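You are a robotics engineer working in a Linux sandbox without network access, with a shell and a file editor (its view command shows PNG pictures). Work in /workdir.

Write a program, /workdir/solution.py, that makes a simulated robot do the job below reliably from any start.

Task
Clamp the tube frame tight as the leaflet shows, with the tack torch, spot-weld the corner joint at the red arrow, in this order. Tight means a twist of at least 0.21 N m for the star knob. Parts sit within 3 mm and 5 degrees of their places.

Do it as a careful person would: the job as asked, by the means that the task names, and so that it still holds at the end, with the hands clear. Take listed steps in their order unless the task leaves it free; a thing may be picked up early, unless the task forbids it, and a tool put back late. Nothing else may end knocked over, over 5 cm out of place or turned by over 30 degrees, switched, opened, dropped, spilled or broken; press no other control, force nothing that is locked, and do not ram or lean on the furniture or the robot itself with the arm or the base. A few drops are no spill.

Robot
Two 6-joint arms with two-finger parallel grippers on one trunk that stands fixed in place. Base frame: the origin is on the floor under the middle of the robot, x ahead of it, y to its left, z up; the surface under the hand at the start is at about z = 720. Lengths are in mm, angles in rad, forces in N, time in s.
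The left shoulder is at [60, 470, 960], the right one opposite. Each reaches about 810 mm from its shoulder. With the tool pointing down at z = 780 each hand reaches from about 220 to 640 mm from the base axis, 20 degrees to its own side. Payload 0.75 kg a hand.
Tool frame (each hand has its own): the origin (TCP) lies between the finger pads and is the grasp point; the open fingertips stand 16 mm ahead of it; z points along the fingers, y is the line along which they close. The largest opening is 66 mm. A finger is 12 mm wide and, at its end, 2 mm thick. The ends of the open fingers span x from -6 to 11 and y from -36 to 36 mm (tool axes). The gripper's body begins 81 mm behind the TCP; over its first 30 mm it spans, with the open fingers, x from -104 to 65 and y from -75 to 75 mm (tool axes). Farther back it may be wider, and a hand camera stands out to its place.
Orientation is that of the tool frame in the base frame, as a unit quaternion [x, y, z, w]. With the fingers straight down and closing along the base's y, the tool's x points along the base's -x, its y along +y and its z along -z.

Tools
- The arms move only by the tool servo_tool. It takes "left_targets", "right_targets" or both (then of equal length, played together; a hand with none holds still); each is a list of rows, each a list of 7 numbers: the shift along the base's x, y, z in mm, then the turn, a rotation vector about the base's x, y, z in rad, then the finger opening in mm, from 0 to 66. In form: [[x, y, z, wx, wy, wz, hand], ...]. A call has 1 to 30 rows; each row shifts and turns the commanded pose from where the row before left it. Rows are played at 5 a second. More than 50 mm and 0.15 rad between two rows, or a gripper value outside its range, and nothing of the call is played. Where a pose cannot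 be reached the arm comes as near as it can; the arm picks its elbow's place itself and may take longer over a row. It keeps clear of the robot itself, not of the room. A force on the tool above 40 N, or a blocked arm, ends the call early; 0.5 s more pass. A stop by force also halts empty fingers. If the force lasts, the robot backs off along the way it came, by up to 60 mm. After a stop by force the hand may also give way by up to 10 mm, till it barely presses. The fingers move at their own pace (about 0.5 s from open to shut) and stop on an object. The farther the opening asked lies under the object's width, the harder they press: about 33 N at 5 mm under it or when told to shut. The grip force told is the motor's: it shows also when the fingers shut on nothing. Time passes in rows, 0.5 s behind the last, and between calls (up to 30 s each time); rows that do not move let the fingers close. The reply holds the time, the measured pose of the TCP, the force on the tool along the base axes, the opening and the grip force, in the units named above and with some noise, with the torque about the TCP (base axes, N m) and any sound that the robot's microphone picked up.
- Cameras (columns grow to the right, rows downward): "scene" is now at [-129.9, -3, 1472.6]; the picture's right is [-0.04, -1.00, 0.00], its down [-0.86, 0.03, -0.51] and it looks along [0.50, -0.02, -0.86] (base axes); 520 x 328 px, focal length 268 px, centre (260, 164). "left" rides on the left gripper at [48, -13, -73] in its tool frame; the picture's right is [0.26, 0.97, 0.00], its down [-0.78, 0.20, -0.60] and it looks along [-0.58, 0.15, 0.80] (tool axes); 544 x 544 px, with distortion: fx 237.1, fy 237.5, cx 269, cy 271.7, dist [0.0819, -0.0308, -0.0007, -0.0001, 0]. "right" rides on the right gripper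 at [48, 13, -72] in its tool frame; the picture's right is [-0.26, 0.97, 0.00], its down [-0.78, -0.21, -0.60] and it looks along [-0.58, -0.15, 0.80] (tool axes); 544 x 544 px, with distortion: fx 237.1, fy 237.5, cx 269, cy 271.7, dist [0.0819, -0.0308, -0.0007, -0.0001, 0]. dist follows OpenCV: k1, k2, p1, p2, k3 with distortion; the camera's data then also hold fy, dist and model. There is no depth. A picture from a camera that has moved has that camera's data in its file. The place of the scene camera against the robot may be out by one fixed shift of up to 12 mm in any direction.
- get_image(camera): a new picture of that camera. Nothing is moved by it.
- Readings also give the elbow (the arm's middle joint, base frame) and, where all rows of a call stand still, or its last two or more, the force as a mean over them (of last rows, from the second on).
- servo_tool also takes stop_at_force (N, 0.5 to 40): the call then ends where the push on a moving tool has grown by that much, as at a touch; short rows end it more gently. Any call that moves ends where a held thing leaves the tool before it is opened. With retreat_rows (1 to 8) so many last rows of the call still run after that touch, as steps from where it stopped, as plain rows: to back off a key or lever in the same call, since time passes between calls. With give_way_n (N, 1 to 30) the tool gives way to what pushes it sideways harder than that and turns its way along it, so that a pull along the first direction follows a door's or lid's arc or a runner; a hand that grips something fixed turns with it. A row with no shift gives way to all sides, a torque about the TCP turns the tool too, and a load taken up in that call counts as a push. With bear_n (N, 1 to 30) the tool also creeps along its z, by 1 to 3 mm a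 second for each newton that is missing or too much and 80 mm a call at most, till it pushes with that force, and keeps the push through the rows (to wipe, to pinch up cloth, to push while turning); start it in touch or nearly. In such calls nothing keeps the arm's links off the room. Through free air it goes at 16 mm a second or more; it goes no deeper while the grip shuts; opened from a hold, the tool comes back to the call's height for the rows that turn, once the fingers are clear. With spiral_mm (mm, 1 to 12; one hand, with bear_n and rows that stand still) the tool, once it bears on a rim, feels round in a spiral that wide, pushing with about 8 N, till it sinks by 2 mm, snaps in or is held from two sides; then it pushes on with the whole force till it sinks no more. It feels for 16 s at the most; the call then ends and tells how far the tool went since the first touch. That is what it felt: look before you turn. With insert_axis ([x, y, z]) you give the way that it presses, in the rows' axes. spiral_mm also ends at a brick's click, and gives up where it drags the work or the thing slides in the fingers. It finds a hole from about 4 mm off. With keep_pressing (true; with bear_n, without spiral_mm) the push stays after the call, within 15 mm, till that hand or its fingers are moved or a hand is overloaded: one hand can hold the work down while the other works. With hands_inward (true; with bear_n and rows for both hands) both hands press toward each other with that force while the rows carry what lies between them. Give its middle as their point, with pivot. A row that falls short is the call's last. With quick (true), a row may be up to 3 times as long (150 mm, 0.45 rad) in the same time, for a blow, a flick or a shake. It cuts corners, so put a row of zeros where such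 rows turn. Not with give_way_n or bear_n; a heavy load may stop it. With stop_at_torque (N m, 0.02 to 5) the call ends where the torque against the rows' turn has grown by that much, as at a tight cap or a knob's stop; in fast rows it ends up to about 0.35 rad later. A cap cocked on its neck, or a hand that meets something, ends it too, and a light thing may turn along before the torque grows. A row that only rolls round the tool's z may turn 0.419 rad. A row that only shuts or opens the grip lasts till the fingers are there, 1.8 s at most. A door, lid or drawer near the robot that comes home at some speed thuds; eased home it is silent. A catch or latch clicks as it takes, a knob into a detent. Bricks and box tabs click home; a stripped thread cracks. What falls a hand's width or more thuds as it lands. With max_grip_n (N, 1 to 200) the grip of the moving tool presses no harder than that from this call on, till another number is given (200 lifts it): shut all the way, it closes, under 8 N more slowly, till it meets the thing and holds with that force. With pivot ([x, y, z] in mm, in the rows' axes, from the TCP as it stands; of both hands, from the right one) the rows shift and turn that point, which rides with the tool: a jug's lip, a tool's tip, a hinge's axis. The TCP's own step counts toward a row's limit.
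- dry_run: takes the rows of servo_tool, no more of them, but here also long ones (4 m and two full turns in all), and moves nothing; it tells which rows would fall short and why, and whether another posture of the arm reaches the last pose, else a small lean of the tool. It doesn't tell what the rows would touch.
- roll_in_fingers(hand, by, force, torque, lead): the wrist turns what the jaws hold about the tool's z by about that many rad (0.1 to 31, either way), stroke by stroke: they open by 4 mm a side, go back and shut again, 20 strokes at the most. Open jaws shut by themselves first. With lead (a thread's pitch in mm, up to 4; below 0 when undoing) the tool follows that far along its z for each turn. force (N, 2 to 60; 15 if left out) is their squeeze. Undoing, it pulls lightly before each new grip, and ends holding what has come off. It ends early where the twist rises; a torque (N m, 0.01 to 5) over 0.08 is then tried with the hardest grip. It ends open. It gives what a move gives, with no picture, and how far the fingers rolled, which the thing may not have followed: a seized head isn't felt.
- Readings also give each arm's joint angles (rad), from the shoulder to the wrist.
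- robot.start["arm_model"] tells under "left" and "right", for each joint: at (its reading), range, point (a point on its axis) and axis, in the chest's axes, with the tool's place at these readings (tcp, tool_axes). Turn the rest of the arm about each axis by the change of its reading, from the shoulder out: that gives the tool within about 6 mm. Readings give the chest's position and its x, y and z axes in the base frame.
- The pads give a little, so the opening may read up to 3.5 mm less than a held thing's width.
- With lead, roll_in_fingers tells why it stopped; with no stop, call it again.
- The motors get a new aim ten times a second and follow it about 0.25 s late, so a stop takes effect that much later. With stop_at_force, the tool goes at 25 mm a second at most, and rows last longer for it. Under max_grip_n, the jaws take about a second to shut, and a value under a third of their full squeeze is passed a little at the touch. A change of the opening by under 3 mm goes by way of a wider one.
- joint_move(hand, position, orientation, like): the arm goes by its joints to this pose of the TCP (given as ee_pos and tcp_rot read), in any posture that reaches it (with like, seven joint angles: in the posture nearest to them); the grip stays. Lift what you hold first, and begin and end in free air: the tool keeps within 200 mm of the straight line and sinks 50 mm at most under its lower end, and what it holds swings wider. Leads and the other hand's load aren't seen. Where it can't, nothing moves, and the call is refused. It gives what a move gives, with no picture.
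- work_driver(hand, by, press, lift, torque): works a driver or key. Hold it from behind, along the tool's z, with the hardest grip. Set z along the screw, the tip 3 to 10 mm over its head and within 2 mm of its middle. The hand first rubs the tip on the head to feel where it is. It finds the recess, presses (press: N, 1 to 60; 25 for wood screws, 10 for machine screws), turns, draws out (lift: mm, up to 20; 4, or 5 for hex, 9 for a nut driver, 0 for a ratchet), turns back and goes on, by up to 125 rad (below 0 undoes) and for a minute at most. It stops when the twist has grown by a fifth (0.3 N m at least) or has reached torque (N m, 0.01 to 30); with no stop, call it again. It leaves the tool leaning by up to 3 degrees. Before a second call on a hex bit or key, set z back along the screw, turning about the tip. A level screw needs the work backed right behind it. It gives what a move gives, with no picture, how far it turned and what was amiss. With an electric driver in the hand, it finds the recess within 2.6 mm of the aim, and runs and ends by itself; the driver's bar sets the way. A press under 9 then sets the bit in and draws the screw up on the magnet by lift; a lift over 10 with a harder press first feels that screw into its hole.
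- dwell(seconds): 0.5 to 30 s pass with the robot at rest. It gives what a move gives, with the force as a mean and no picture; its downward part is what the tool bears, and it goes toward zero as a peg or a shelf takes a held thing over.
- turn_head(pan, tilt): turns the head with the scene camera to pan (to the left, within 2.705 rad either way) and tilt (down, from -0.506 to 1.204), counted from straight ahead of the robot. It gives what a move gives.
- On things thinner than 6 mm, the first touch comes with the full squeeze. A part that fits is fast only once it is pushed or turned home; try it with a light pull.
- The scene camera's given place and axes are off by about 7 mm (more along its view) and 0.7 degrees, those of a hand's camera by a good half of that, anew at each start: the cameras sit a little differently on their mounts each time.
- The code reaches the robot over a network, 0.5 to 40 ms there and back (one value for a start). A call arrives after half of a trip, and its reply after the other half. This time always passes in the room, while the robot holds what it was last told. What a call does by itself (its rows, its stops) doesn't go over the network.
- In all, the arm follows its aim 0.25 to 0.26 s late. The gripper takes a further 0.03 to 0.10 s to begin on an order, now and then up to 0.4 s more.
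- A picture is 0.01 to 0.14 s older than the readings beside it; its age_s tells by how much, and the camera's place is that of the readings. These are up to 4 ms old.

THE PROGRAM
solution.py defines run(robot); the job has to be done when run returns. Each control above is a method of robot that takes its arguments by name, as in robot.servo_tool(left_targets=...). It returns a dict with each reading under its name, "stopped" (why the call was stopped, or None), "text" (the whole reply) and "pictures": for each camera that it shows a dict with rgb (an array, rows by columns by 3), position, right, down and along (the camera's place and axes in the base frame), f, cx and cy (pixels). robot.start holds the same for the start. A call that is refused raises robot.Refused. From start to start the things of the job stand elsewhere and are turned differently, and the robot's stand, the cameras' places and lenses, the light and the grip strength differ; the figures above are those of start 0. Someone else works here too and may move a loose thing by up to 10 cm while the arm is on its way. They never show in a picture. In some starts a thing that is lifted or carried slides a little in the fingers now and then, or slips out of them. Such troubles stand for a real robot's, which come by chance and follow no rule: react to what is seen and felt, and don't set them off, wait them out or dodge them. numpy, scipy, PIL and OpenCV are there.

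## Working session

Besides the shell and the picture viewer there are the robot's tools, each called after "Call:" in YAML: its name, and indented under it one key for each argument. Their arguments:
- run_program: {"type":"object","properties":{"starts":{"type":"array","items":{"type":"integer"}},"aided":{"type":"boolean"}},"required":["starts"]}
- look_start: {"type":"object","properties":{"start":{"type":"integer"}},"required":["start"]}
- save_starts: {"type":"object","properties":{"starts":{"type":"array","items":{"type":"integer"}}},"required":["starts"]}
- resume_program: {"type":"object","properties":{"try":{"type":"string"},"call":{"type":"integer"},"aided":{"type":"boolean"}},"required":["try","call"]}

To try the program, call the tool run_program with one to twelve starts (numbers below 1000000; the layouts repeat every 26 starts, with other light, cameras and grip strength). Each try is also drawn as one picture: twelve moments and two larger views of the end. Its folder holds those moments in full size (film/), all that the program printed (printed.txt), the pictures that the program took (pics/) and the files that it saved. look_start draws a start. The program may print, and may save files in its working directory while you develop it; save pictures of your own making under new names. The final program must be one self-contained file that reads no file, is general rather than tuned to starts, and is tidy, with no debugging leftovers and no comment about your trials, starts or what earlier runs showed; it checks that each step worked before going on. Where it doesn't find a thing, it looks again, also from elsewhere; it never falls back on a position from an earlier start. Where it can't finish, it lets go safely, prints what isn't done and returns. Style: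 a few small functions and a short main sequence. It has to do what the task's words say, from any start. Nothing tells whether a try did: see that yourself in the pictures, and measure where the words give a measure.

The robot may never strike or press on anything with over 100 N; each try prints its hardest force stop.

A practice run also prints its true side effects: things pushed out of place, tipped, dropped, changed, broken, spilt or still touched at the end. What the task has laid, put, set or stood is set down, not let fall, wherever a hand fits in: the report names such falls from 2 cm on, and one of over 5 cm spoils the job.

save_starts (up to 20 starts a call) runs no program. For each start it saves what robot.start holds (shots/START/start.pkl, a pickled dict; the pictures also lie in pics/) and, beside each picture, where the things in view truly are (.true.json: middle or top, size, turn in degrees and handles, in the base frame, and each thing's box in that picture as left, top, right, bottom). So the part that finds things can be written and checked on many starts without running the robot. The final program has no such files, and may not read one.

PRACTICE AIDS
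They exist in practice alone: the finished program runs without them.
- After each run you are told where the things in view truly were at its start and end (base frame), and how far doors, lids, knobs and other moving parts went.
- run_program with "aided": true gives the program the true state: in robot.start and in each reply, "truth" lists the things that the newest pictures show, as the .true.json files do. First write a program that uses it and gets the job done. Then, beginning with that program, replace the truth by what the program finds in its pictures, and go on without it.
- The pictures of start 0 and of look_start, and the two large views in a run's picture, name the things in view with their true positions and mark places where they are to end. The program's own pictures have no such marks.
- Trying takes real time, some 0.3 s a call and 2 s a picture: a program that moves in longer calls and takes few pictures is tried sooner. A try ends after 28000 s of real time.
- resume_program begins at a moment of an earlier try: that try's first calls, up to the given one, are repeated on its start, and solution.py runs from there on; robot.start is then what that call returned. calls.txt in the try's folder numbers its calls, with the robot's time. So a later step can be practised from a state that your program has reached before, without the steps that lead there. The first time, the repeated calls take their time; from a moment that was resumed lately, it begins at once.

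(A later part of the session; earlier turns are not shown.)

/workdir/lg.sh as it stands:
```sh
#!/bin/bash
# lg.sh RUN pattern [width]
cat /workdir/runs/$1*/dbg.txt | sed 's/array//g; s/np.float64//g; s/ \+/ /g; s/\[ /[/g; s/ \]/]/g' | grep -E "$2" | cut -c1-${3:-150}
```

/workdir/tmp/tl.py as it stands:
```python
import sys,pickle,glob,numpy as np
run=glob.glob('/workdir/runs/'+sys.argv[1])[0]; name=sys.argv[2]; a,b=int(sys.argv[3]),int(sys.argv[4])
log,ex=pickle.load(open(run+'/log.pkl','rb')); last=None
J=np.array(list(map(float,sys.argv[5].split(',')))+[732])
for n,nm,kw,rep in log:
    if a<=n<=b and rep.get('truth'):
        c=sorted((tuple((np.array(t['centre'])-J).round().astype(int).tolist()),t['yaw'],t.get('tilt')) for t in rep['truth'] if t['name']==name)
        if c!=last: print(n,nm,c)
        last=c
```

```bash
cd /workdir; cat src/g_fit.py src/h_knob.py src/i_torch.py src/z_main.py
```

```text
# ---------------------------------------------------------------- fitting the tubes

def tipped(seat, part, end, along, height, slope):
    """The part's pose with one end that far along and above its seat, and the other end `slope` mm higher."""
    corner = shift(end * part.half[0], 0, -part.half[2])
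    return seat @ shift(end * along, 0, height) @ corner @ ry(end * slope / (2 * part.half[0])) @ inv(corner)


def work_in(arm, seat, aim, wiggle):
    """Where the held part rests on an edge, wiggles it sideways about its aim till it drops; then pushes it lightly home."""
    for aside in wiggle:
        log("wiggle", arm.load.off(seat).ravel())  #DBG
        if arm.load.off(seat)[:, 2].mean() < 4 or not arm.go(aim @ shift(y=aside) @ inv(arm.hold), pace=2, free=False):
            break
    for arm.push in (2, 5, 8):
        done = arm.send(arm.rows_to(arm.target))
        log("press", arm.load.off(seat).ravel())  #DBG
        if not done or arm.load.off(seat)[:, 2].mean() < 1.2:
            break
    arm.push = 0


def insert_tube(cell, leg):
    """Dips one end between the neighbours, slides it up to one of them, and lowers the other end."""
    arm, seat = leg.arm, leg.leave.tool @ inv(leg.grasp)
    tube = arm.load
    rim = BLOCK_TOP if tube.kind == "long tube" else 20.0
    end = max((-1, 1), key=lambda end: min(arm.spare_reach(tipped(seat, tube, end, 0, rim, 10) @ leg.grasp), 25))
    for attempt in range(4):
        inside, against = -6 - attempt, 3.5 + attempt
        if attempt:
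            arm.go(shift(z=rim + 10) @ seat @ inv(arm.hold), pace=5)
        cell.travel(arm, shift(z=rim + 20) @ seat @ shift(x=18) @ inv(arm.hold))
        cell.watch(arm)
        cell.steer(arm, tipped(seat, tube, end, inside, rim + 8, 10), (2.5, 1.5, 4.0))
        steps = [(inside, rim - 8, 10), (against, rim - 8, 10), (against, rim - 9, 0)] + [(0, -1, 0)] * (rim > 10)
        aims = [tipped(seat, tube, end, *step) for step in steps]
        arm.go(*(aim @ inv(arm.hold) for aim in aims), pace=3, free=False)
        back = -np.sign(tube.off(seat)[:, 1].mean())
        work_in(arm, seat, aims[-1], back * np.array([3, 6, -3, -6]))
        cell.watch(arm)
        log("in?", tube.off(seat).ravel())  #DBG
        if tube.off(seat)[:, 2].mean() < 3.5 and tube.off(seat)[:, 2].max() < 6.5:
            break
    check_seat(cell, leg, seat)


def check_seat(cell, leg, seat):
    """Lets go of the part, and looks whether it is in its seat."""
    part = cell.release(leg.arm, leg.leave)
    pics, guess = cell.views(leg.arm, part, leg.leave, 2), part.pose
    sigma = np.array([0.01, 1.5, 3, 1e-5, 3 / part.half[0], 1.5 / part.half[0]])
    for part.pose, reaches in ((seat, (6, 3, 1.5)), (guess, (16, 7, 3, 1.5))):
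        score = fit_box(pics, part, sigma, reaches, cell.covers(part), "none")
        log("check", round(float(score), 2), getattr(part, "info", None), part.off(seat).ravel(), cell.robot.truth(part))  #DBG
        if score > 0.55:
            break
    part.lost = score < 0.4
    if part.lost or abs(part.off(seat)[:, 1]).max() > 2.2 or part.off(seat)[:, 2].max() > 3.6:
        raise Again(f"the {part.kind} is not in its seat")


def insert_bar(cell, leg):
    """Aligns the bar's holes just above the studs and lowers it. Where it lands on their tops,
    it is lifted and tried again a little along its length, later also aside."""
    arm, seat = leg.arm, leg.leave.tool @ inv(leg.grasp)
    rim = STUD_TOP - 20
    cell.travel(arm, shift(z=rim + 15) @ seat @ inv(arm.hold))
    if not cell.watch(arm):
        raise Again("the bar has shifted in the fingers")
    for aside, along in itertools.product((0, 1, -1), (0, 0, 1.4, -1.4, 2.8, -2.8, 4.2, -4.2)):
        aim = seat @ shift(along, aside)
        cell.steer(arm, shift(z=rim + 5) @ aim, (1.2, 1.2, 3))
        arm.go(shift(z=rim - 9) @ aim @ inv(arm.hold), pace=3, free=False)
        cell.watch(arm)
        log("lowered", arm.load.off(seat).ravel())  #DBG
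        if arm.load.off(seat)[:, 2].mean() < rim - 3.5 and arm.load.off(seat)[:, 2].max() < rim - 2:
            work_in(arm, seat, shift(z=-1) @ seat, [0])
            if arm.load.off(seat)[:, 2].max() < rim - 3:
                return check_seat(cell, leg, seat)
    raise Again("the bar does not go over the studs")


# ---------------------------------------------------------------- the knobs

KNOB_STARTED, KNOB_HOME, KNOB_WIDTH, PITCH = 47.0, 40.0, 30.7, 1.25
SNUG, TIGHT, LEAST_SHARE, WRIST_FRICTION = 0.12, 0.35, 0.8, 0.08


def swing(arm, seat, grasp, start, end, hop=0.0):
    """Turns the hand about the stud; with open fingers it hops, so as to come down on its place."""
    shares = np.linspace(0, 1, int(abs(end - start) / 0.13) + 2)[1:]
    poses = [shift(z=hop) @ seat @ rz(start + u * (end - start)) @ grasp for u in shares]
    poses += [seat @ rz(end) @ grasp] if hop else []
    return arm.play([arm.joints_for(pose) for pose in poses], free=hop > 0)


def start_knob(cell, leg):
    """Sets the knob on its stud and gives it a first turn. A light pull tells whether the thread has taken."""
    arm, seat = leg.arm, leg.leave.tool @ inv(leg.grasp)
    cell.travel(arm, shift(z=20) @ seat @ rz(STROKE / 2) @ inv(arm.hold))
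    for attempt in range(16):
        aim = seat @ shift(*circle(7)[3 * attempt % 7] * np.clip(attempt - 1, 0, 9) / 4)
        cell.steer(arm, shift(z=8) @ aim @ rz(STROKE / 2), (1, 1, 3))
        arm.go(shift(z=-2) @ aim @ rz(STROKE / 2) @ inv(arm.hold), pace=3, free=False)
        log("set on", untwist(inv(seat) @ arm.load.pose)[:3], cell.robot.truth(arm.load))  #DBG
        swing(arm, shift(z=-2) @ aim, inv(arm.hold), STROKE / 2, -STROKE / 2)
        down = arm.pose
        arm.go(shift(z=10) @ down, pace=4, free=False)
        log("pulled", (arm.pose - down)[:3, 3], cell.robot.truth(arm.load))  #DBG
        if arm.pose[2, 3] - down[2, 3] < 4.5:
            cell.release(arm, leg.leave)
            return
        swing(arm, shift(z=10) @ aim, inv(arm.hold), -STROKE / 2, STROKE / 2)
    raise Failed("the knob does not take on its stud")


def best_turn(cell, knob, haste):
    """The arm, grasp and stop for turning a knob on its stud, and half of their stroke.
    In haste a wide stroke counts, otherwise an upright hand, which holds best."""
    ways = []
    for arm, (_, grasp), half in itertools.product(cell.arms, grasps(knob), np.array([30, 45, 60, 75]) * DEG):
        arm.base = arm.fitted_base
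        sweep = np.linspace(-half, half, 5)
        stop = best_stop(arm, knob, grasp, equal_poses(knob, knob.pose), knob.pose, cell.obstacles(knob), sweep)
        cost = 8 * grasp[0, 2] ** 2 + 3 / half if haste else 25 * grasp[0, 2] ** 2 + half
        ways += [(cost + stop.cost, arm, grasp, stop, half)] if stop else []
    if not ways:
        raise Failed("the knob is out of reach")
    return min(ways, key=lambda way: way[0])[1:]


def regrip(arm, seat, grasp, start, end):
    """Opens, turns the hand back and takes the knob anew. Gives whether it is in the fingers."""
    arm.set_grip(46, 1)
    for _ in range(4):
        if not swing(arm, seat, grasp, start, end, hop=6):
            break
        start, off = end, apply(inv(seat @ rz(end)), (arm.pose @ inv(grasp))[:3, 3])
        if (abs(off) < (2.5, 3, 2.5)).all():
            arm.set_grip(0, 1)
            log("regrip", arm.width, off)  #DBG
            return abs(arm.width - KNOB_WIDTH) < 2.5
    return False


def turn_knob(cell, knob, twist):
    """Turns a knob down in steps till the wrist feels this twist against it; where the fingers slip first, a bit less."""
    arm, grasp, stop, half = best_turn(cell, knob, twist < TIGHT)
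    seat, step = stop.tool @ inv(grasp), (15 if twist < TIGHT else 5) * DEG
    log("TURN", arm.side, "lean", np.arcsin(grasp[0, 2]) / DEG, "half", half / DEG)  #DBG
    cell.inspect(arm, knob, stop)
    knob.pose = seat
    cell.travel(arm, shift(*stop.away) @ stop.tool, 46)
    cell.look(arm)
    arm.settle(shift(z=12) @ seat @ rz(half) @ grasp, (2, 2, 4))
    angle, gripped_at, reached = half, None, False
    for count in range(int(16 * np.pi / step)):
        if gripped_at is None or angle < -half + step / 2:
            start, angle = angle, half if angle < -half + 2.5 * step else angle
            if not regrip(arm, seat, grasp, start, angle):
                break
            gripped_at = (arm.pose @ inv(grasp))[:2, 3]
        start, angle = angle, -half if seat[2, 3] > KNOB_HOME + 0.9 and twist < TIGHT else angle - step
        if not swing(arm, seat, grasp, start, angle):
            break
        seat[2, 3] = max(seat[2, 3] - PITCH * (start - angle) / (2 * np.pi), KNOB_HOME)
        felt, drift = (-arm.twist - WRIST_FRICTION) / abs(grasp[2, 2]), norm((arm.pose @ inv(grasp))[:2, 3] - gripped_at)
        log("   twist", round(felt, 2), arm.width, round(drift, 1), cell.robot.yaw(knob))  #DBG
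        reached = felt > twist * max(1 - count / 100, LEAST_SHARE)
        if reached:
            break
        if drift > 4.5 or arm.width < KNOB_WIDTH - 1.6:
            gripped_at = None
    arm.set_grip(46, 1)
    arm.go(shift(*stop.away) @ arm.pose, pace=8)
    if not reached:
        raise Again("the knob is not tight yet")
    return felt


def clamp(cell, seat):
    """Sees to it that a knob sits on this stud and is tight."""
    knob = cell.bring("star knob", seat, start_knob)
    turn_knob(cell, knob, SNUG)
    print(f"The knob is tight at {turn_knob(cell, knob, TIGHT):.2f} N m.")


# ---------------------------------------------------------------- the weld

TORCH_GRASP = shift(5, 0, -12) @ DOWN @ inv(FINGERTIP)
TORCH_TILT = ry(-20 * DEG) @ rx(10 * DEG)
STAND_OFF, BESIDE_GAP, SLACK_YAW = 11.3, 1.7, 30 * DEG
TRIGGER_PUSHES, UNDER = (np.r_[8, np.linspace(15, 35, 14)], np.linspace(37, 43, 5)), 10.0
MOUTH, TRIGGER = NOZZLE @ shift(x=-23), shift(-20, 4, -26)


def aimed(cell, yaw):
    """The torch's pose with its nozzle at the stand-off from the joint, aimed just beside the gap between the tubes."""
    return shift(x=-BESIDE_GAP) @ flat(*cell.joint, yaw) @ TORCH_TILT @ shift(*-apply(MOUTH, (-STAND_OFF, 0, 0)))


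def plan_tack(cell):
    """The least yaw of the torch at which the left fingertips reach under its trigger, and their pose on the torch."""
    pokes = [TRIGGER @ rz(slant * DEG) @ rx(90 * DEG) @ rz(np.pi) @ inv(FINGERTIP) for slant in range(-35, 11, 5)]
    for yaw in np.arange(26, 66) * DEG:
        spares = [min(cell.left.spare_reach(shift(z=-z) @ aimed(cell, yaw) @ poke @ shift(z=depth), SWIVEL)
                      for z, depth in ((0, 0), (UNDER, 7), (UNDER, -45))) for poke in pokes]
        if max(spares) > 0:
            return yaw, pokes[np.argmax(spares)]
    raise Failed("the trigger is not within reach")


def seen_off(pics, part, sigma, boxes=(), ends="all"):
    """The shift that takes a part to where the pictures show it."""
    seen = Part(part.kind, part.pose)
    score = fit_box(pics, seen, np.r_[sigma, [1e-5] * 3], (16, 7, 3, 1.5), boxes, ends)
    log("seen", part.kind, round(float(score), 2), getattr(seen, "info", None), (seen.pose - part.pose)[:3, 3])  #DBG
    if score < 0.35:
        raise Again(f"the {part.kind} is not to be seen")
    return (seen.pose - part.pose)[:3, 3]


def nozzle_offset(cell):
    """By how much the nozzle lies off where the right arm takes it to be.
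    The left hand sees it from two sides, and measures it against the tube under it."""
    left, pics = cell.left, []
    for asides in (range(-60, 91, 30), range(90, -61, -30)):
        poses = (left.view_of(cell.joint[:2], ahead, aside, 75, -aside / 4, 30)
                 for aside in asides for ahead in range(-60, -220, -20))
        pose = next((pose for pose in poses if pose[2, 3] < 100 and cell.free(left, pose, 25)), None)
        if pose is None:
            raise Failed("there is no room to look at the nozzle")
        cell.travel(left, pose, OPEN)
        pics.append(cell.look(left))
    cell.watch(cell.right)
    tube = min(cell.parts, key=lambda part: norm(part.pose[:3, 3] - cell.joint * [0, 1, 0.5]))
    level = seen_off(pics, tube, (0.1, 0.3, 2), cell.covers(tube), "none")
    return seen_off(pics, Part("nozzle", cell.right.load.pose @ NOZZLE), (4, 4, 4)) - level


def has_bead(pic, joint):
    """Whether a shiny bead shows on the joint; bare tubes look the same all along their seam."""
    patch = sample(pic.grey, pic.project(grid(range(-9, 10), range(-5, 6), [-0.5]) + joint)).reshape(19, -1)
    log("bead", np.std(patch - np.median(patch, 1, keepdims=True)) / patch.mean())  #DBG
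    uneven = np.std(patch - np.median(patch, 1, keepdims=True)) > 0.06 * patch.mean()
    return uneven and np.percentile(patch[5:14, 2:9], 80) > 0.7 * np.median(patch[[0, -1]])


def hold_still(cell, arm, pose):
    """Brings the torch's mouth to where it lies in this pose, and keeps it there."""
    for attempt in range(10):
        arm.go(shift(z=7) @ pose @ inv(arm.hold), pose @ inv(arm.hold))
        arm.relax()
        cell.watch(arm)
        miss = ((arm.load.pose - pose) @ MOUTH)[:3, 3]
        log("aim", miss)  #DBG
        if (abs(miss) < np.array([1.5, 1.5, 0.7]) * (1 + attempt / 9)).all():
            return True
    return False


def pull_trigger(arm, touch):
    """Pushes the trigger up for three seconds, slowly harder so that the torch stays put, and lets go.
    If it has not clicked by then, it pushes on a little."""
    rows = arm.rows_along(arm.straight([touch], 4))
    for pushes in TRIGGER_PUSHES:
        for arm.push in -pushes:
            rows += arm.rows_to(arm.target)
        arm.send(rows)
        log("pushed", (arm.pose - touch)[:3, 3], arm.robot.torch())  #DBG
        rows = []
        if "click" in arm.reply["text"]:
            break
    arm.push = 0
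    arm.send(arm.rows_to(arm.target) + arm.rows_along(arm.straight([shift(z=-UNDER) @ touch], 8)))
    log("off", len(rows), (arm.pose - touch)[:3, 3], arm.robot.torch())  #DBG


def fire(cell):
    """Aims the held torch at the joint and pulls its trigger with the left hand."""
    left, right = cell.arms
    yaw, poke = plan_tack(cell)
    log("TACK", yaw / DEG)  #DBG
    above = shift(z=30) @ aimed(cell, min(yaw, SLACK_YAW))
    cell.travel(right, above @ inv(right.hold))
    cell.steer(right, shift(z=12) @ aimed(cell, yaw), (2.5, 2.5, 2.5))
    goal = shift(*-nozzle_offset(cell)) @ aimed(cell, yaw)
    touch = goal @ poke
    left.set_grip(0, 1)
    cell.travel(left, shift(z=-UNDER) @ touch @ shift(z=-45))
    cell.watch(right)
    touch = shift(*seen_off([cell.look(left)], right.load, (3, 2, 3))) @ touch
    if left.settle(shift(z=-UNDER) @ touch, (2.5, 2.5, 2.5)) and hold_still(cell, right, goal):
        pull_trigger(left, touch)
    left.go(shift(z=-UNDER) @ touch @ shift(z=-45), touch @ shift(z=-90))
    right.go(above @ inv(right.hold))
    cell.park(left)


def weld(cell):
    """Takes the torch, tacks the joint, puts the torch back in its stand and looks for the bead."""
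    if cell.missing("tack torch"):
        raise Again("the tack torch is not in its stand")
    torch = next(part for part in cell.parts if part.kind == "tack torch")
    cell.right.base = cell.right.fitted_base
    stop = Stop(0, torch.pose @ TORCH_GRASP, np.array([0, 0, 45.0]), 50)
    stop.tool = cell.inspect(cell.right, torch, stop) @ stop.tool
    cell.take(Leg(cell.right, TORCH_GRASP, stop, None, 0), torch)
    fire(cell)
    cell.put_back(cell.right)
    if not has_bead(cell.view(cell.joint[:2]), cell.joint):
        raise Again("no bead shows on the joint")


# ---------------------------------------------------------------- the job

SEATS = ([("long tube", flat(x, 0, 10, np.pi / 2)) for x in (-90, 90)]
         + [("cross tube", flat(0, y, 10)) for y in (-150, 150, -50, 50)]
         + [("short tube", flat(x, y, 10, np.pi / 2)) for y in (100, -100, 0) for x in (35, -35)]
         + [("clamp bar", flat(0, 0, 25, np.pi / 2))])
TUBE_SEATS = SEATS[:12]  #DBG


def set_up(cell):
    cell.find_station()
    cell.survey()
    for arm in cell.arms:
        cell.calibrate(arm)
    cell.survey()


def fill_seats(cell, count):
    """Sees to it that the leaflet's first so many parts are in their seats."""
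    for kind, seat in SEATS[:count]:
        cell.bring(kind, seat, insert_bar if kind == "clamp bar" else insert_tube)


def lay_tubes(cell):
    for count in range(1, len(SEATS)):
        cell.persist(fill_seats, count)
        cell.robot.checkpoint(cell)  #DBG


def lay_bar(cell):
    cell.survey()
    cell.persist(fill_seats, len(SEATS))
    cell.robot.checkpoint(cell)  #DBG


def tighten_knobs(cell):
    for y in (100, -100):
        cell.persist(clamp, flat(0, y, KNOB_STARTED))
        cell.robot.checkpoint(cell)  #DBG


def tack_joint(cell):
    cell.persist(weld)


def job(cell):
    steps = [set_up, lay_tubes, lay_bar, tighten_knobs, tack_joint]
    try:
        while steps:
            steps[0](cell)
            steps.pop(0)
    except (Failed, cell.robot.Refused) as trouble:
        print(f"Stopped, as {trouble}. Not done:", ", ".join(step.__name__.replace("_", " ") for step in steps))
        import traceback; log(traceback.format_exc())  #DBG
    try:
        cell.let_go()
    except (Failed, cell.robot.Refused) as trouble:
        print(f"The hands are not clear, as {trouble}.")


def run(robot):
    import sys; sys.path.insert(0, "/workdir"); import dbg; return dbg.run(robot, globals())  #DBG
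    job(Cell(robot))
```

```bash
cd /workdir; ./lg.sh 062_start187 "^\[3[0-7]" 220 | head -80
```

```text
[31 65s] calib right (426, 424, (0.99), 0.09) [1.67 2.45 -0.08]
[33 69s] calib right (471, 470, (0.99), 0.1) [-0.57 -0.24 -0.97]
[35 71s] calib right (405, 403, (0.98), 0.08) [-0.41 -0.59 0.18]
[37 75s] calib right (436, 434, (0.98), 0.1) [-0.61 0.13 0.28]
[301 513s] watch 0 1 1.0 (31, 31, 8, 8) [0.38 -0. -0.08 0. 0.01 -0.] T-err [-0.55 0.14 -2.29] yaw -0.3 tilt 8/7.3
[301 513s] steer [0.57 4.85 -1.32 0.57 4.49 -1.24]
[302 515s] steer [-0.51 2.5 -1.91 -0.51 2.42 -1.67]
[303 516s] steer [-2.77 -2.28 2.3 -2.77 -2.28 2.]
[304 518s] steer [0.55 1.5 -1.67 0.55 1.18 -1.41]
[305 524s] wiggle [-1.18 -4.36 5.43 -1.18 -4.62 5.22]
[306 525s] wiggle [-1.08 -3.46 5.44 -1.08 -3.52 4.89]
[307 526s] wiggle [-1.09 0.59 4.55 -1.09 0.52 4.05]
[308 527s] wiggle [-1.47 0.39 4.28 -1.47 -0.08 4.23]
[309 528s] cut short left stopped in row 2 (left hand): the force on the tool passed its limit at 40 N (the readings are from after the stop); the commanded pose is now the measured one t: 528.5
[310 529s] press [-1.25 0.55 4.44 -1.26 -0.07 4.87]
[311 530s] press [-1.3 -0.11 4.83 -1.3 -0.58 5.23]
[312 531s] press [-0.48 -1.13 4.48 -0.49 -1.88 5.32]
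[313 531s] watch 0 1 0.84 (32, 32, 0, 0) [-0. -0. -0.27 0. 0.16 0.] T-err [-0.36 -0.46 -3.03] yaw 0.3 tilt 1/0.7
[313 531s] in? [-0.41 -1.04 4.8 -0.42 -2. 5.15]
[318 537s] watch 0 1 1.0 (31, 31, 8, 8) [0.42 -0. -0.23 0. -0.24 0.] T-err [-0.29 -0.08 -2.96] yaw -0.2 tilt 1/0.6
[320 539s] watch 0 1 1.0 (31, 31, 8, 8) [0.35 -0. -0.19 0. -0.33 0.] T-err [-0.78 0.12 -2.02] yaw -0.2 tilt 7/7.3
[320 539s] steer [1.7 1.96 -0.19 1.7 1.66 -0.1]
[321 540s] steer [0.76 1.83 -2.88 0.76 1.59 -2.9]
[322 542s] steer [0.1 -1.87 1.83 0.1 -1.99 1.73]
[323 543s] steer [-1.38 -0.22 -2.65 -1.39 -0.22 -2.22]
[324 549s] wiggle [-1.26 -4.1 5.69 -1.26 -3.83 5.26]
[325 550s] wiggle [-1.01 -3.56 5.68 -1.02 -3.31 5.03]
[326 551s] wiggle [-0.78 0.42 4.77 -0.79 0.78 3.98]
[327 553s] wiggle [-1.51 -0. 4.74 -1.51 -0.04 4.56]
[329 555s] cut short left stopped in row 1 (left hand): the force on the tool passed its limit at 40 N (the readings are from after the stop); the commanded pose is now the measured one t: 554.6
[329 555s] press [-1.4 0.16 4.72 -1.4 0.08 4.58]
[330 555s] watch 0 1 0.84 (32, 32, 0, 0) [0.01 -0. -0.46 0. -0.42 0.] T-err [0.04 -0.17 -2.59] yaw -0.2 tilt 1/0.8
[330 555s] in? [-1.2 0.21 4.51 -1.2 -0.03 4.32]
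[335 561s] watch 0 1 1.0 (31, 31, 8, 8) [0.44 -0. -0.34 0. -0.77 0.] T-err [-0.58 0.64 -2.73] yaw -0.1 tilt 0/0.7
[337 563s] watch 0 1 1.0 (31, 31, 8, 8) [0.34 -0. -0.34 0. -0.87 0.] T-err [-0.38 0.16 -2.03] yaw -0.6 tilt 7/7.3
[337 563s] steer [0.63 1.85 -1.07 0.62 1.09 -0.97]
[338 564s] steer [-0.25 0.01 1.19 -0.25 0.06 1.12]
[339 570s] wiggle [-1.37 -1.63 5.07 -1.37 -1.91 4.5]
[340 571s] wiggle [-1.02 -1.47 5.43 -1.02 -1.28 4.69]
[341 572s] wiggle [-0.05 0.16 4.77 -0.06 0.52 4.12]
[342 574s] wiggle [-0.51 -0.03 4.41 -0.51 -0.1 4.31]
[343 575s] cut short left stopped in row 2 (left hand): the force on the tool passed its limit at 40 N (the readings are from after the stop); the commanded pose is now the measured one t: 574.8
[344 576s] press [-1.45 0.71 4.47 -1.45 0.29 4.37]
[345 576s] press [-1.42 0.56 4.41 -1.42 0.05 4.64]
[346 577s] press [-1.21 0.47 4.57 -1.21 -0.14 4.92]
[347 577s] watch 0 1 0.84 (32, 32, 0, 0) [0.01 -0. -0.52 0. -0.52 0.] T-err [-0.93 0.01 -3.3] yaw -0.6 tilt 1/0.4
[347 577s] in? [-1.05 0.38 4.92 -1.05 -0.41 4.48]
[352 584s] watch 0 1 1.0 (31, 31, 8, 8) [0.44 -0. -0.42 0. -0.84 0.] T-err [-0.54 0.8 -2.39] yaw -0.3 tilt 0/0.7
[354 585s] watch 0 1 1.0 (31, 31, 8, 8) [0.34 -0. -0.34 0. -0.89 0.] T-err [-0.69 0.04 -1.96] yaw -0.4 tilt 7/7.3
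[354 585s] steer [0.14 2.02 -3.95 0.14 1.53 -3.88]
[355 586s] steer [-0.81 1.05 0.8 -0.81 1.03 1.09]
[356 593s] wiggle [-1.32 -4.87 5.69 -1.33 -5.01 4.76]
[357 594s] wiggle [-1.18 -4.75 5.56 -1.18 -4.72 4.78]
[358 595s] wiggle [-0.57 0.13 5.01 -0.58 0.57 4.26]
[359 596s] wiggle [-1.56 0.18 4.55 -1.56 -0.25 4.49]
[360 597s] cut short left stopped in row 2 (left hand): the force on the tool passed its limit at 40 N (the readings are from after the stop); the commanded pose is now the measured one t: 597.3
[361 598s] press [-1.55 0.55 4.54 -1.55 0.07 4.51]
[362 599s] press [-1.36 -1.19 5.67 -1.36 -1.78 6.19]
[363 600s] press [-0.79 -2.04 5.61 -0.79 -2.7 6.21]
[364 600s] watch 0 1 0.84 (32, 32, 0, 0) [0.03 -0. -0.57 0. -1.51 0.01] T-err [-0.47 -0.52 -3.16] yaw -0.6 tilt 1/1.0
[364 600s] in? [-0.35 -2.11 5.21 -0.36 -2.87 6.47]
[373 610s] check 0.61 (135, 83, 0, 0) [0.02 -1.48 -1.53 0.01 -2.1 -1.42] T-err [2.79 1. -4.48] yaw -0.4 tilt 59/0.1
[373 610s] CHECKPOINT 373 t 610.3
[373 610s] LEG short tube [-35. 100.] from [12. -219. -2.] right s 12.0 lean -28.0 cost [4.54 0.51 2.01] True
[376 621s] refind short tube [1. 0.97 0.97 -0.06 0.94] (81, 81, 16, 16) [0.19 0.08 -0. 0. 0. 0.4] T-err [-0.18 0.44 -0.] yaw -0.2 tilt 0/0.0
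[376 621s] take ((0.5), ([0., 0., 28.]), None)
[378 623s] refind short tube [0.7 0.67 0.67 -0.06 0.03] (81, 67, 16, 1) [-0.48 -0.08 -0. 0. -0. 0.04] T-err [0.31 0.43 -0.] yaw -0.2 tilt 0/0.0
```

```bash
cd /workdir; ./lg.sh 062_start187 "^\[2[6-9][0-9] " 240 | head -60; python3 tmp/tl.py 062_start187 'short tube' 285 380 465,-10 | head -70
```

```text
[262 450s] refind short tube [1. 0.97 0.84 0.94 0.38] (81, 60, 16, 5) [-0.19 0.67 -0. -0. -0. 0.14] T-err [-0.88 -0.2 -0.] yaw -0.4 tilt 0/0.0
[262 450s] take ((3.0), ([0., 0., 28.]), None)
[264 452s] refind short tube [0.7 0.67 0.67 0.64 0.11] (45, 31, 16, 2) [0.92 0.54 -0. -0. -0. 0.06] T-err [-1.9 -0.51 -0.] yaw -0.3 tilt 0/0.0
[268 456s] gripped 19.2 [1.17 -1.96 -1.18] 30.4
[270 458s] watch 0 1 0.7 (40, 38, 16, 8) [0.12 0.83 -0.1 -0.01 -0.26 -0.53] T-err [-1.49 -0.08 0.59] yaw 0.3 tilt 4/8.8
[272 461s] watch 0 1 1.0 (29, 29, 8, 8) [-0.17 0. -0.41 0. -0.47 -0.] T-err [-1.65 -0.22 1.09] yaw 0.4 tilt 5/0.9
[274 462s] watch 0 1 1.0 (29, 29, 8, 8) [-0.15 0. -0.36 0. -0.64 -0.] T-err [-1.36 0.39 1.23] yaw 0.8 tilt 5/0.1
[274 462s] steer [-0.64 -1.2 1.46 -0.65 -1.53 1.41]
[275 464s] down [-2. -2.74 2.68 -2. -2.6 1.76]
[278 467s] LEG short tube [35. 100.] from [-28. 0. 18.] left s 12.0 lean -20.0 cost [3.38 0.36 2.07] True
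[285 487s] refind short tube [0.89 0.92 0.91 0.88 -0.06] (150, 119, 16, 0) [-3.56 -3.5 -1.59 0. 0.85 -0.25] T-err [-0.44 0.5 -1.79] yaw -0.3 tilt 0/0.9
[285 487s] take ((0.4), ([0., 0., 28.]), None)
[287 490s] refind short tube [1. 0.97 0.97 0.64 -0.06] (54, 46, 8, 0) [0.08 0.23 -0. 0. -0. 0.07] T-err [-0.51 0.27 -1.79] yaw -0.2 tilt 0/0.9
[293 496s] gripped 18.8 [-3.71 -2.19 5.34] 30.4
[295 497s] watch 0 1 1.0 (32, 32, 8, 8) [-0.2 0.56 0.01 0. 0.21 -0.84] T-err [0.32 -0.62 -1.65] yaw 0.7 tilt 1/1.1
[299 512s] watch 0 1 1.0 (31, 31, 8, 8) [0.4 -0. -0.12 0. 0.02 -0.] T-err [-0.74 0.28 -2.61] yaw 0.3 tilt 1/1.1
285 get_image [((-114, -303, -2), -4.0, 0), ((-92, -230, -2), 17.0, 0), ((-24, 3, 18), 0.0, 0), ((12, -219, -2), -10.0, 0), ((33, -289, -2), 6.0, 0), ((110, -322, -2), -93.0, 0)]
293 servo_tool [((-114, -303, -2), -4.0, 0), ((-92, -230, -2), 17.0, 0), ((-24, 5, 18), -1.0, 0), ((12, -219, -2), -10.0, 0), ((33, -289, -2), 6.0, 0), ((110, -322, -2), -93.0, 0)]
294 servo_tool [((-114, -303, -2), -4.0, 0), ((-92, -230, -2), 17.0, 0), ((-25, 2, 58), -2.0, 1), ((12, -219, -2), -10.0, 0), ((33, -289, -2), 6.0, 0), ((110, -322, -2), -93.0, 0)]
296 servo_tool [((-114, -303, -2), -4.0, 0), ((-92, -230, -2), 17.0, 0), ((-11, 82, 96), 132.0, 31), ((12, -219, -2), -10.0, 0), ((33, -289, -2), 6.0, 0), ((110, -322, -2), -93.0, 0)]
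297 servo_tool [((-114, -303, -2), -4.0, 0), ((-92, -230, -2), 17.0, 0), ((12, -219, -2), -10.0, 0), ((33, -289, -2), 6.0, 0), ((39, 118, 72), -91.0, 1), ((110, -322, -2), -93.0, 0)]
298 servo_tool [((-114, -303, -2), -4.0, 0), ((-92, -230, -2), 17.0, 0), ((12, -219, -2), -10.0, 0), ((33, -289, -2), 6.0, 0), ((39, 118, 57), -91.0, 1), ((110, -322, -2), -93.0, 0)]
300 servo_tool [((-114, -303, -2), -4.0, 0), ((-92, -230, -2), 17.0, 0), ((12, -219, -2), -10.0, 0), ((31, 105, 44), -90.0, 8), ((33, -289, -2), 6.0, 0), ((110, -322, -2), -93.0, 0)]
302 servo_tool [((-114, -303, -2), -4.0, 0), ((-92, -230, -2), 17.0, 0), ((12, -219, -2), -10.0, 0), ((33, -289, -2), 6.0, 0), ((33, 103, 43), -90.0, 8), ((110, -322, -2), -93.0, 0)]
303 servo_tool [((-114, -303, -2), -4.0, 0), ((-92, -230, -2), 17.0, 0), ((12, -219, -2), -10.0, 0), ((33, -289, -2), 6.0, 0), ((38, 101, 47), -90.0, 8), ((110, -322, -2), -93.0, 0)]
304 servo_tool [((-114, -303, -2), -4.0, 0), ((-92, -230, -2), 17.0, 0), ((12, -219, -2), -10.0, 0), ((33, -289, -2), 6.0, 0), ((34, 105, 44), -91.0, 8), ((110, -322, -2), -93.0, 0)]
305 servo_tool [((-114, -303, -2), -4.0, 0), ((-92, -230, -2), 17.0, 0), ((12, -219, -2), -10.0, 0), ((33, -289, -2), 6.0, 0), ((40, 99, 18), -90.0, 0), ((110, -322, -2), -93.0, 0)]
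306 servo_tool [((-114, -303, -2), -4.0, 0), ((-92, -230, -2), 17.0, 0), ((12, -219, -2), -10.0, 0), ((33, -289, -2), 6.0, 0), ((39, 99, 18), -90.0, 1), ((110, -322, -2), -93.0, 0)]
307 servo_tool [((-114, -303, -2), -4.0, 0), ((-92, -230, -2), 17.0, 0), ((12, -219, -2), -10.0, 0), ((33, -289, -2), 6.0, 0), ((35, 99, 17), -90.0, 0), ((110, -322, -2), -93.0, 0)]
308 servo_tool [((-114, -303, -2), -4.0, 0), ((-92, -230, -2), 17.0, 0), ((12, -219, -2), -10.0, 0), ((33, -289, -2), 6.0, 0), ((35, 99, 17), -90.0, 1), ((110, -322, -2), -93.0, 0)]
309 servo_tool [((-114, -303, -2), -4.0, 0), ((-92, -230, -2), 17.0, 0), ((12, -219, -2), -10.0, 0), ((33, -289, -2), 6.0, 0), ((35, 99, 17), -90.0, 2), ((110, -322, -2), -93.0, 0)]
310 servo_tool [((-114, -303, -2), -4.0, 0), ((-92, -230, -2), 17.0, 0), ((12, -219, -2), -10.0, 0), ((33, -289, -2), 6.0, 0), ((36, 99, 17), -90.0, 2), ((110, -322, -2), -93.0, 0)]
311 servo_tool [((-114, -303, -2), -4.0, 0), ((-92, -230, -2), 17.0, 0), ((12, -219, -2), -10.0, 0), ((33, -289, -2), 6.0, 0), ((36, 99, 18), -90.0, 1), ((110, -322, -2), -93.0, 0)]
312 servo_tool [((-114, -303, -2), -4.0, 0), ((-92, -230, -2), 17.0, 0), ((12, -219, -2), -10.0, 0), ((33, -289, -2), 6.0, 0), ((37, 100, 18), -91.0, 1), ((110, -322, -2), -93.0, 0)]
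314 servo_tool [((-114, -303, -2), -4.0, 0), ((-92, -230, -2), 17.0, 0), ((12, -219, -2), -10.0, 0), ((33, -289, -2), 6.0, 0), ((43, 95, 57), -90.0, 1), ((110, -322, -2), -93.0, 0)]
315 servo_tool [((-114, -303, -2), -4.0, 0), ((-92, -230, -2), 17.0, 0), ((12, -219, -2), -10.0, 0), ((33, -289, -2), 6.0, 0), ((43, 94, 102), -90.0, 2), ((110, -322, -2), -93.0, 0)]
316 joint_move [((-114, -303, -2), -4.0, 0), ((-92, -230, -2), 17.0, 0), ((12, -219, -2), -10.0, 0), ((33, -289, -2), 6.0, 0), ((44, 94, 102), -90.0, 2), ((110, -322, -2), -93.0, 0)]
317 servo_tool [((-114, -303, -2), -4.0, 0), ((-92, -230, -2), 17.0, 0), ((12, -219, -2), -10.0, 0), ((33, -289, -2), 6.0, 0), ((37, 119, 54), -90.0, 1), ((110, -322, -2), -93.0, 0)]
319 servo_tool [((-114, -303, -2), -4.0, 0), ((-92, -230, -2), 17.0, 0), ((12, -219, -2), -10.0, 0), ((33, -289, -2), 6.0, 0), ((34, 107, 45), -90.0, 7), ((110, -322, -2), -93.0, 0)]
321 servo_tool [((-114, -303, -2), -4.0, 0), ((-92, -230, -2), 17.0, 0), ((12, -219, -2), -10.0, 0), ((33, -289, -2), 6.0, 0), ((34, 106, 42), -90.0, 7), ((110, -322, -2), -93.0, 0)]
322 servo_tool [((-114, -303, -2), -4.0, 0), ((-92, -230, -2), 17.0, 0), ((12, -219, -2), -10.0, 0), ((33, -289, -2), 6.0, 0), ((37, 105, 47), -90.0, 7), ((110, -322, -2), -93.0, 0)]
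323 servo_tool [((-114, -303, -2), -4.0, 0), ((-92, -230, -2), 17.0, 0), ((12, -219, -2), -10.0, 0), ((33, -289, -2), 6.0, 0), ((36, 104, 43), -90.0, 7), ((110, -322, -2), -93.0, 0)]
324 servo_tool [((-114, -303, -2), -4.0, 0), ((-92, -230, -2), 17.0, 0), ((12, -219, -2), -10.0, 0), ((33, -289, -2), 6.0, 0), ((39, 99, 18), -90.0, 0), ((110, -322, -2), -93.0, 0)]
325 servo_tool [((-114, -303, -2), -4.0, 0), ((-92, -230, -2), 17.0, 0), ((12, -219, -2), -10.0, 0), ((33, -289, -2), 6.0, 0), ((39, 99, 18), -90.0, 1), ((110, -322, -2), -93.0, 0)]
326 servo_tool [((-114, -303, -2), -4.0, 0), ((-92, -230, -2), 17.0, 0), ((12, -219, -2), -10.0, 0), ((33, -289, -2), 6.0, 0), ((35, 99, 17), -90.0, 1), ((110, -322, -2), -93.0, 0)]
331 servo_tool [((-114, -303, -2), -4.0, 0), ((-92, -230, -2), 17.0, 0), ((12, -219, -2), -10.0, 0), ((33, -289, -2), 6.0, 0), ((42, 97, 58), -90.0, 1), ((110, -322, -2), -93.0, 0)]
332 servo_tool [((-114, -303, -2), -4.0, 0), ((-92, -230, -2), 17.0, 0), ((12, -219, -2), -10.0, 0), ((33, -289, -2), 6.0, 0), ((46, 95, 104), -90.0, 2), ((110, -322, -2), -93.0, 0)]
333 joint_move [((-114, -303, -2), -4.0, 0), ((-92, -230, -2), 17.0, 0), ((12, -219, -2), -10.0, 0), ((33, -289, -2), 6.0, 0), ((46, 94, 104), -90.0, 2), ((110, -322, -2), -93.0, 0)]
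334 servo_tool [((-114, -303, -2), -4.0, 0), ((-92, -230, -2), 17.0, 0), ((12, -219, -2), -10.0, 0), ((33, -289, -2), 6.0, 0), ((38, 117, 56), -90.0, 0), ((110, -322, -2), -93.0, 0)]
336 servo_tool [((-114, -303, -2), -4.0, 0), ((-92, -230, -2), 17.0, 0), ((12, -219, -2), -10.0, 0), ((33, -289, -2), 6.0, 0), ((34, 107, 44), -90.0, 7), ((110, -322, -2), -93.0, 0)]
338 servo_tool [((-114, -303, -2), -4.0, 0), ((-92, -230, -2), 17.0, 0), ((12, -219, -2), -10.0, 0), ((33, -289, -2), 6.0, 0), ((35, 106, 46), -90.0, 7), ((110, -322, -2), -93.0, 0)]
339 servo_tool [((-114, -303, -2), -4.0, 0), ((-92, -230, -2), 17.0, 0), ((12, -219, -2), -10.0, 0), ((33, -289, -2), 6.0, 0), ((37, 99, 18), -90.0, 1), ((110, -322, -2), -93.0, 0)]
341 servo_tool [((-114, -303, -2), -4.0, 0), ((-92, -230, -2), 17.0, 0), ((12, -219, -2), -10.0, 0), ((33, -289, -2), 6.0, 0), ((35, 100, 17), -90.0, 1), ((110, -322, -2), -93.0, 0)]
343 servo_tool [((-114, -303, -2), -4.0, 0), ((-92, -230, -2), 17.0, 0), ((12, -219, -2), -10.0, 0), ((33, -289, -2), 6.0, 0), ((35, 99, 17), -90.0, 1), ((110, -322, -2), -93.0, 0)]
346 servo_tool [((-114, -303, -2), -4.0, 0), ((-92, -230, -2), 17.0, 0), ((12, -219, -2), -10.0, 0), ((33, -289, -2), 6.0, 0), ((36, 99, 18), -90.0, 1), ((110, -322, -2), -93.0, 0)]
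348 servo_tool [((-114, -303, -2), -4.0, 0), ((-92, -230, -2), 17.0, 0), ((12, -219, -2), -10.0, 0), ((33, -289, -2), 6.0, 0), ((39, 97, 55), -90.0, 1), ((110, -322, -2), -93.0, 0)]
349 servo_tool [((-114, -303, -2), -4.0, 0), ((-92, -230, -2), 17.0, 0), ((12, -219, -2), -10.0, 0), ((33, -289, -2), 6.0, 0), ((44, 93, 103), -90.0, 2), ((110, -322, -2), -93.0, 0)]
351 servo_tool [((-114, -303, -2), -4.0, 0), ((-92, -230, -2), 17.0, 0), ((12, -219, -2), -10.0, 0), ((33, -289, -2), 6.0, 0), ((37, 119, 55), -90.0, 0), ((110, -322, -2), -93.0, 0)]
353 servo_tool [((-114, -303, -2), -4.0, 0), ((-92, -230, -2), 17.0, 0), ((12, -219, -2), -10.0, 0), ((33, -289, -2), 6.0, 0), ((34, 108, 41), -90.0, 7), ((110, -322, -2), -93.0, 0)]
355 servo_tool [((-114, -303, -2), -4.0, 0), ((-92, -230, -2), 17.0, 0), ((12, -219, -2), -10.0, 0), ((33, -289, -2), 6.0, 0), ((35, 106, 46), -90.0, 7), ((110, -322, -2), -93.0, 0)]
356 servo_tool [((-114, -303, -2), -4.0, 0), ((-92, -230, -2), 17.0, 0), ((12, -219, -2), -10.0, 0), ((33, -289, -2), 6.0, 0), ((40, 99, 18), -90.0, 0), ((110, -322, -2), -93.0, 0)]
357 servo_tool [((-114, -303, -2), -4.0, 0), ((-92, -230, -2), 17.0, 0), ((12, -219, -2), -10.0, 0), ((33, -289, -2), 6.0, 0), ((40, 99, 18), -90.0, 1), ((110, -322, -2), -93.0, 0)]
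358 servo_tool [((-114, -303, -2), -4.0, 0), ((-92, -230, -2), 17.0, 0), ((12, -219, -2), -10.0, 0), ((33, -289, -2), 6.0, 0), ((35, 100, 17), -90.0, 1), ((110, -322, -2), -93.0, 0)]
359 servo_tool [((-114, -303, -2), -4.0, 0), ((-92, -230, -2), 17.0, 0), ((12, -219, -2), -10.0, 0), ((33, -289, -2), 6.0, 0), ((35, 99, 17), -90.0, 1), ((110, -322, -2), -93.0, 0)]
362 servo_tool [((-114, -303, -2), -4.0, 0), ((-92, -230, -2), 17.0, 0), ((12, -219, -2), -10.0, 0), ((33, -289, -2), 6.0, 0), ((37, 99, 19), -90.0, 1), ((110, -322, -2), -93.0, 0)]
363 servo_tool [((-114, -303, -2), -4.0, 0), ((-92, -230, -2), 17.0, 0), ((12, -219, -2), -10.0, 0), ((33, -289, -2), 6.0, 0), ((38, 100, 19), -90.0, 1), ((110, -322, -2), -93.0, 0)]
365 servo_tool [((-114, -303, -2), -4.0, 0), ((-92, -230, -2), 17.0, 0), ((12, -219, -2), -10.0, 0), ((33, -289, -2), 6.0, 0), ((39, 99, 19), -90.0, 1), ((110, -322, -2), -93.0, 0)]
366 servo_tool [((-114, -303, -2), -4.0, 0), ((-92, -230, -2), 17.0, 0), ((12, -219, -2), -10.0, 0), ((33, -289, -2), 6.0, 0), ((39, 99, 14), -91.0, 36), ((110, -322, -2), -93.0, 0)]
367 servo_tool [((-114, -303, -2), -4.0, 0), ((-92, -230, -2), 17.0, 0), ((12, -219, -2), -10.0, 0), ((33, -289, -2), 6.0, 0), ((34, 99, 13), -90.0, 59), ((110, -322, -2), -93.0, 0)]
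```

```bash
cd /workdir; cat tmp/tl.py | head -40; cat tmp/fin.py | head -50; cat show.py | head -60; cat runs/062_start187/calls.txt | sed -n 280,380p | cut -c1-150
```

```text
import sys,pickle,glob,numpy as np
run=glob.glob('/workdir/runs/'+sys.argv[1])[0]; name=sys.argv[2]; a,b=int(sys.argv[3]),int(sys.argv[4])
log,ex=pickle.load(open(run+'/log.pkl','rb')); last=None
J=np.array(list(map(float,sys.argv[5].split(',')))+[732])
for n,nm,kw,rep in log:
    if a<=n<=b and rep.get('truth'):
        c=sorted((tuple((np.array(t['centre'])-J).round().astype(int).tolist()),t['yaw'],t.get('tilt')) for t in rep['truth'] if t['name']==name)
        if c!=last: print(n,nm,c)
        last=c
"""fin.py RUN n... : tile raw pictures of a run;  fin.py -b RUNprefix : bead crops from the last hand picture"""
import sys, glob, os, json, cv2, numpy as np
def tile(ims, c):
    h, w = max(i.shape[0] for i in ims), max(i.shape[1] for i in ims)
    ims = [np.pad(i, ((0, h - i.shape[0]), (0, w - i.shape[1]), (0, 0))) for i in ims]
    ims += [np.zeros_like(ims[0])] * (-len(ims) % c)
    return np.vstack([np.hstack(ims[i:i + c]) for i in range(0, len(ims), c)])
def num(f): return int(os.path.basename(f).split('_')[0])
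if sys.argv[1] == '-b':
    ims = []
    for run in sorted(r for a in sys.argv[2:] for r in glob.glob(f'/workdir/runs/{a}*')):
        f = sorted(glob.glob(run + '/pics/*_right.png'), key=num)[-1]
        im = cv2.imread(f)[150:390, 150:390]
        im = cv2.resize(im, None, fx=1.5, fy=1.5, interpolation=cv2.INTER_CUBIC)
        cv2.putText(im, os.path.basename(run), (4, 16), 0, .5, (0, 255, 255), 1); ims.append(im)
    cv2.imwrite('/workdir/tmp/a.png', tile(ims, 4))
else:
    ims = []
    for n in sys.argv[2:]:
        f = [f for f in glob.glob(f'/workdir/runs/{sys.argv[1]}*/pics/*.png') if num(f) == int(n)][0]
        im = cv2.imread(f); cv2.putText(im, os.path.basename(f), (4, 16), 0, .5, (0, 255, 255), 1); ims.append(im)
    cv2.imwrite('/workdir/tmp/a.png', tile(ims, 3))
"""show.py run n1 n2 ... : hand pictures with the model (as it was before the fit) drawn in"""
import sys; sys.path.insert(0,'/workdir')
from ld import *
def looks(run):
    log,ex=pickle.load(open(run+'/log.pkl','rb')); return log,{n:e for n,e in ex if e['kind']=='look'}
def hidden(pic,e):
    for side in (-1, 1):
        points = apply(inv(e['mount']), finger(side, e['width']+.7))
        for near in (points[:len(points) // 2], points[len(points) // 3:]):
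            cv2.fillConvexPoly(pic.hidden, cv2.convexHull(pic.pixels(near[near[:, 2] > 5]).round().astype(np.int32)), 1.0)
    pic.hidden = cv2.dilate(pic.hidden, np.ones((3, 3)))
def getpic(run,n,L):
    p=load(run,n)
    if n in L: p.pose=L[n]['cam']; hidden(p,L[n])
    return p
def draw(p,parts,k=1.,mask=True,gamma=.8):
    im=(255*(cv2.resize(p.rgb,None,fx=k,fy=k,interpolation=cv2.INTER_CUBIC).clip(0,255)/255)**gamma).astype(np.uint8)
    for kind,pose in parts:
        pt=Part(kind,pose); a,b,c=pt.half
        if kind=='star knob': e=np.array([(r*np.cos(t),r*np.sin(t),c) for t in np.arange(0,6.28,.2) for r in (4,16)])
        else: e=box_edges(pt,apply(inv(pose),p.pose[:3,3]))[0][:,0]
        X=apply(inv(p.pose)@pose,e); X=X[X[:,2]>10]
        for u,v in (p.pixels(X)+.5)*k-.5:
            if 0<=u<im.shape[1]-1 and 0<=v<im.shape[0]-1: im[int(round(v)),int(round(u))]=(255,0,255) if kind!='clamp bar' else (0,255,0)
    if mask:
        cs,_=cv2.findContours(cv2.resize(p.hidden,None,fx=k,fy=k,interpolation=0).astype(np.uint8),cv2.RETR_LIST,cv2.CHAIN_APPROX_NONE); cv2.drawContours(im,cs,-1,(0,120,0),1)
    return im[::-1,::-1].copy()
if __name__=='__main__':
    a=sys.argv[1:]; k=1.;cols=3
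    if a[0].startswith('-'): k,cols=map(float,a.pop(0)[1:].split(',')); cols=int(cols)
    run=glob.glob(f'/workdir/runs/{int(a[0]):03d}_start{a[0].split(":")[1]}' if ':' in a[0] and 0 else (f'/workdir/runs/{int(a[0].split(":")[0]):03d}_start'+(a[0].split(':')[1] if ':' in a[0] else '*')))[0]
    log,L=looks(run); ims=[]
    for n in map(int,a[1:]):
        p=getpic(run,n,L); im=draw(p,L[n]['parts'] if n in L else [],k)
        if p.rgb.shape[0]!=p.rgb.shape[1]: im=im[::-1,::-1].copy()
        cv2.putText(im,str(n),(4,16),0,.6,(255,255,0),2); ims.append(im)
    save('a.png',tile(ims,cols))
280 476.8 s servo_tool
281 483.3 s servo_tool
282 484.6 s servo_tool
283 484.6 s get_image
284 487.0 s servo_tool
285 487.0 s get_image
286 489.6 s servo_tool
287 489.6 s get_image
288 490.9 s servo_tool
289 492.0 s servo_tool
290 493.0 s servo_tool
291 493.9 s servo_tool
292 494.8 s servo_tool
293 495.7 s servo_tool
294 497.4 s servo_tool
295 497.4 s get_image
296 504.2 s servo_tool
297 510.7 s servo_tool
298 511.6 s servo_tool
299 511.6 s get_image
300 513.2 s servo_tool
301 513.2 s get_image
302 514.8 s servo_tool
303 516.3 s servo_tool
304 517.8 s servo_tool
305 523.5 s servo_tool
306 524.6 s servo_tool
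307 525.6 s servo_tool
308 527.4 s servo_tool
309 528.5 s servo_tool
310 529.3 s servo_tool
311 530.0 s servo_tool
312 530.7 s servo_tool
313 530.7 s get_image
314 532.9 s servo_tool
315 534.6 s servo_tool
316 535.4 s joint_move
317 537.3 s servo_tool
318 537.3 s get_image
319 538.7 s servo_tool
320 538.7 s get_image
321 540.2 s servo_tool
322 541.8 s servo_tool
323 543.3 s servo_tool
324 549.0 s servo_tool
325 550.1 s servo_tool
326 551.0 s servo_tool
327 552.8 s servo_tool
328 553.7 s servo_tool
329 554.6 s servo_tool
330 554.6 s get_image
331 556.8 s servo_tool
332 558.5 s servo_tool
333 559.3 s joint_move
334 561.2 s servo_tool
335 561.2 s get_image
336 562.6 s servo_tool
337 562.6 s get_image
338 564.1 s servo_tool
339 570.1 s servo_tool
340 571.2 s servo_tool
341 572.1 s servo_tool
342 573.8 s servo_tool
343 574.8 s servo_tool
344 575.5 s servo_tool
345 576.2 s servo_tool
346 576.9 s servo_tool
347 576.9 s get_image
348 579.1 s servo_tool
349 580.8 s servo_tool
350 581.6 s joint_move
351 583.5 s servo_tool
352 583.5 s get_image
353 584.9 s servo_tool
354 584.9 s get_image
355 586.5 s servo_tool
356 592.6 s servo_tool
357 593.7 s servo_tool
358 594.6 s servo_tool
359 596.3 s servo_tool
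360 597.3 s servo_tool
361 598.0 s servo_tool
362 598.8 s servo_tool
363 599.5 s servo_tool
364 599.5 s get_image
365 600.3 s servo_tool
366 601.2 s servo_tool
367 603.0 s servo_tool
368 604.7 s servo_tool
369 605.4 s joint_move
370 607.8 s servo_tool
371 607.8 s get_image
372 610.3 s servo_tool
373 610.3 s get_image
374 617.2 s servo_tool
375 620.7 s servo_tool
376 620.7 s get_image
377 622.8 s servo_tool
378 622.8 s get_image
379 623.9 s servo_tool
380 625.0 s servo_tool
```

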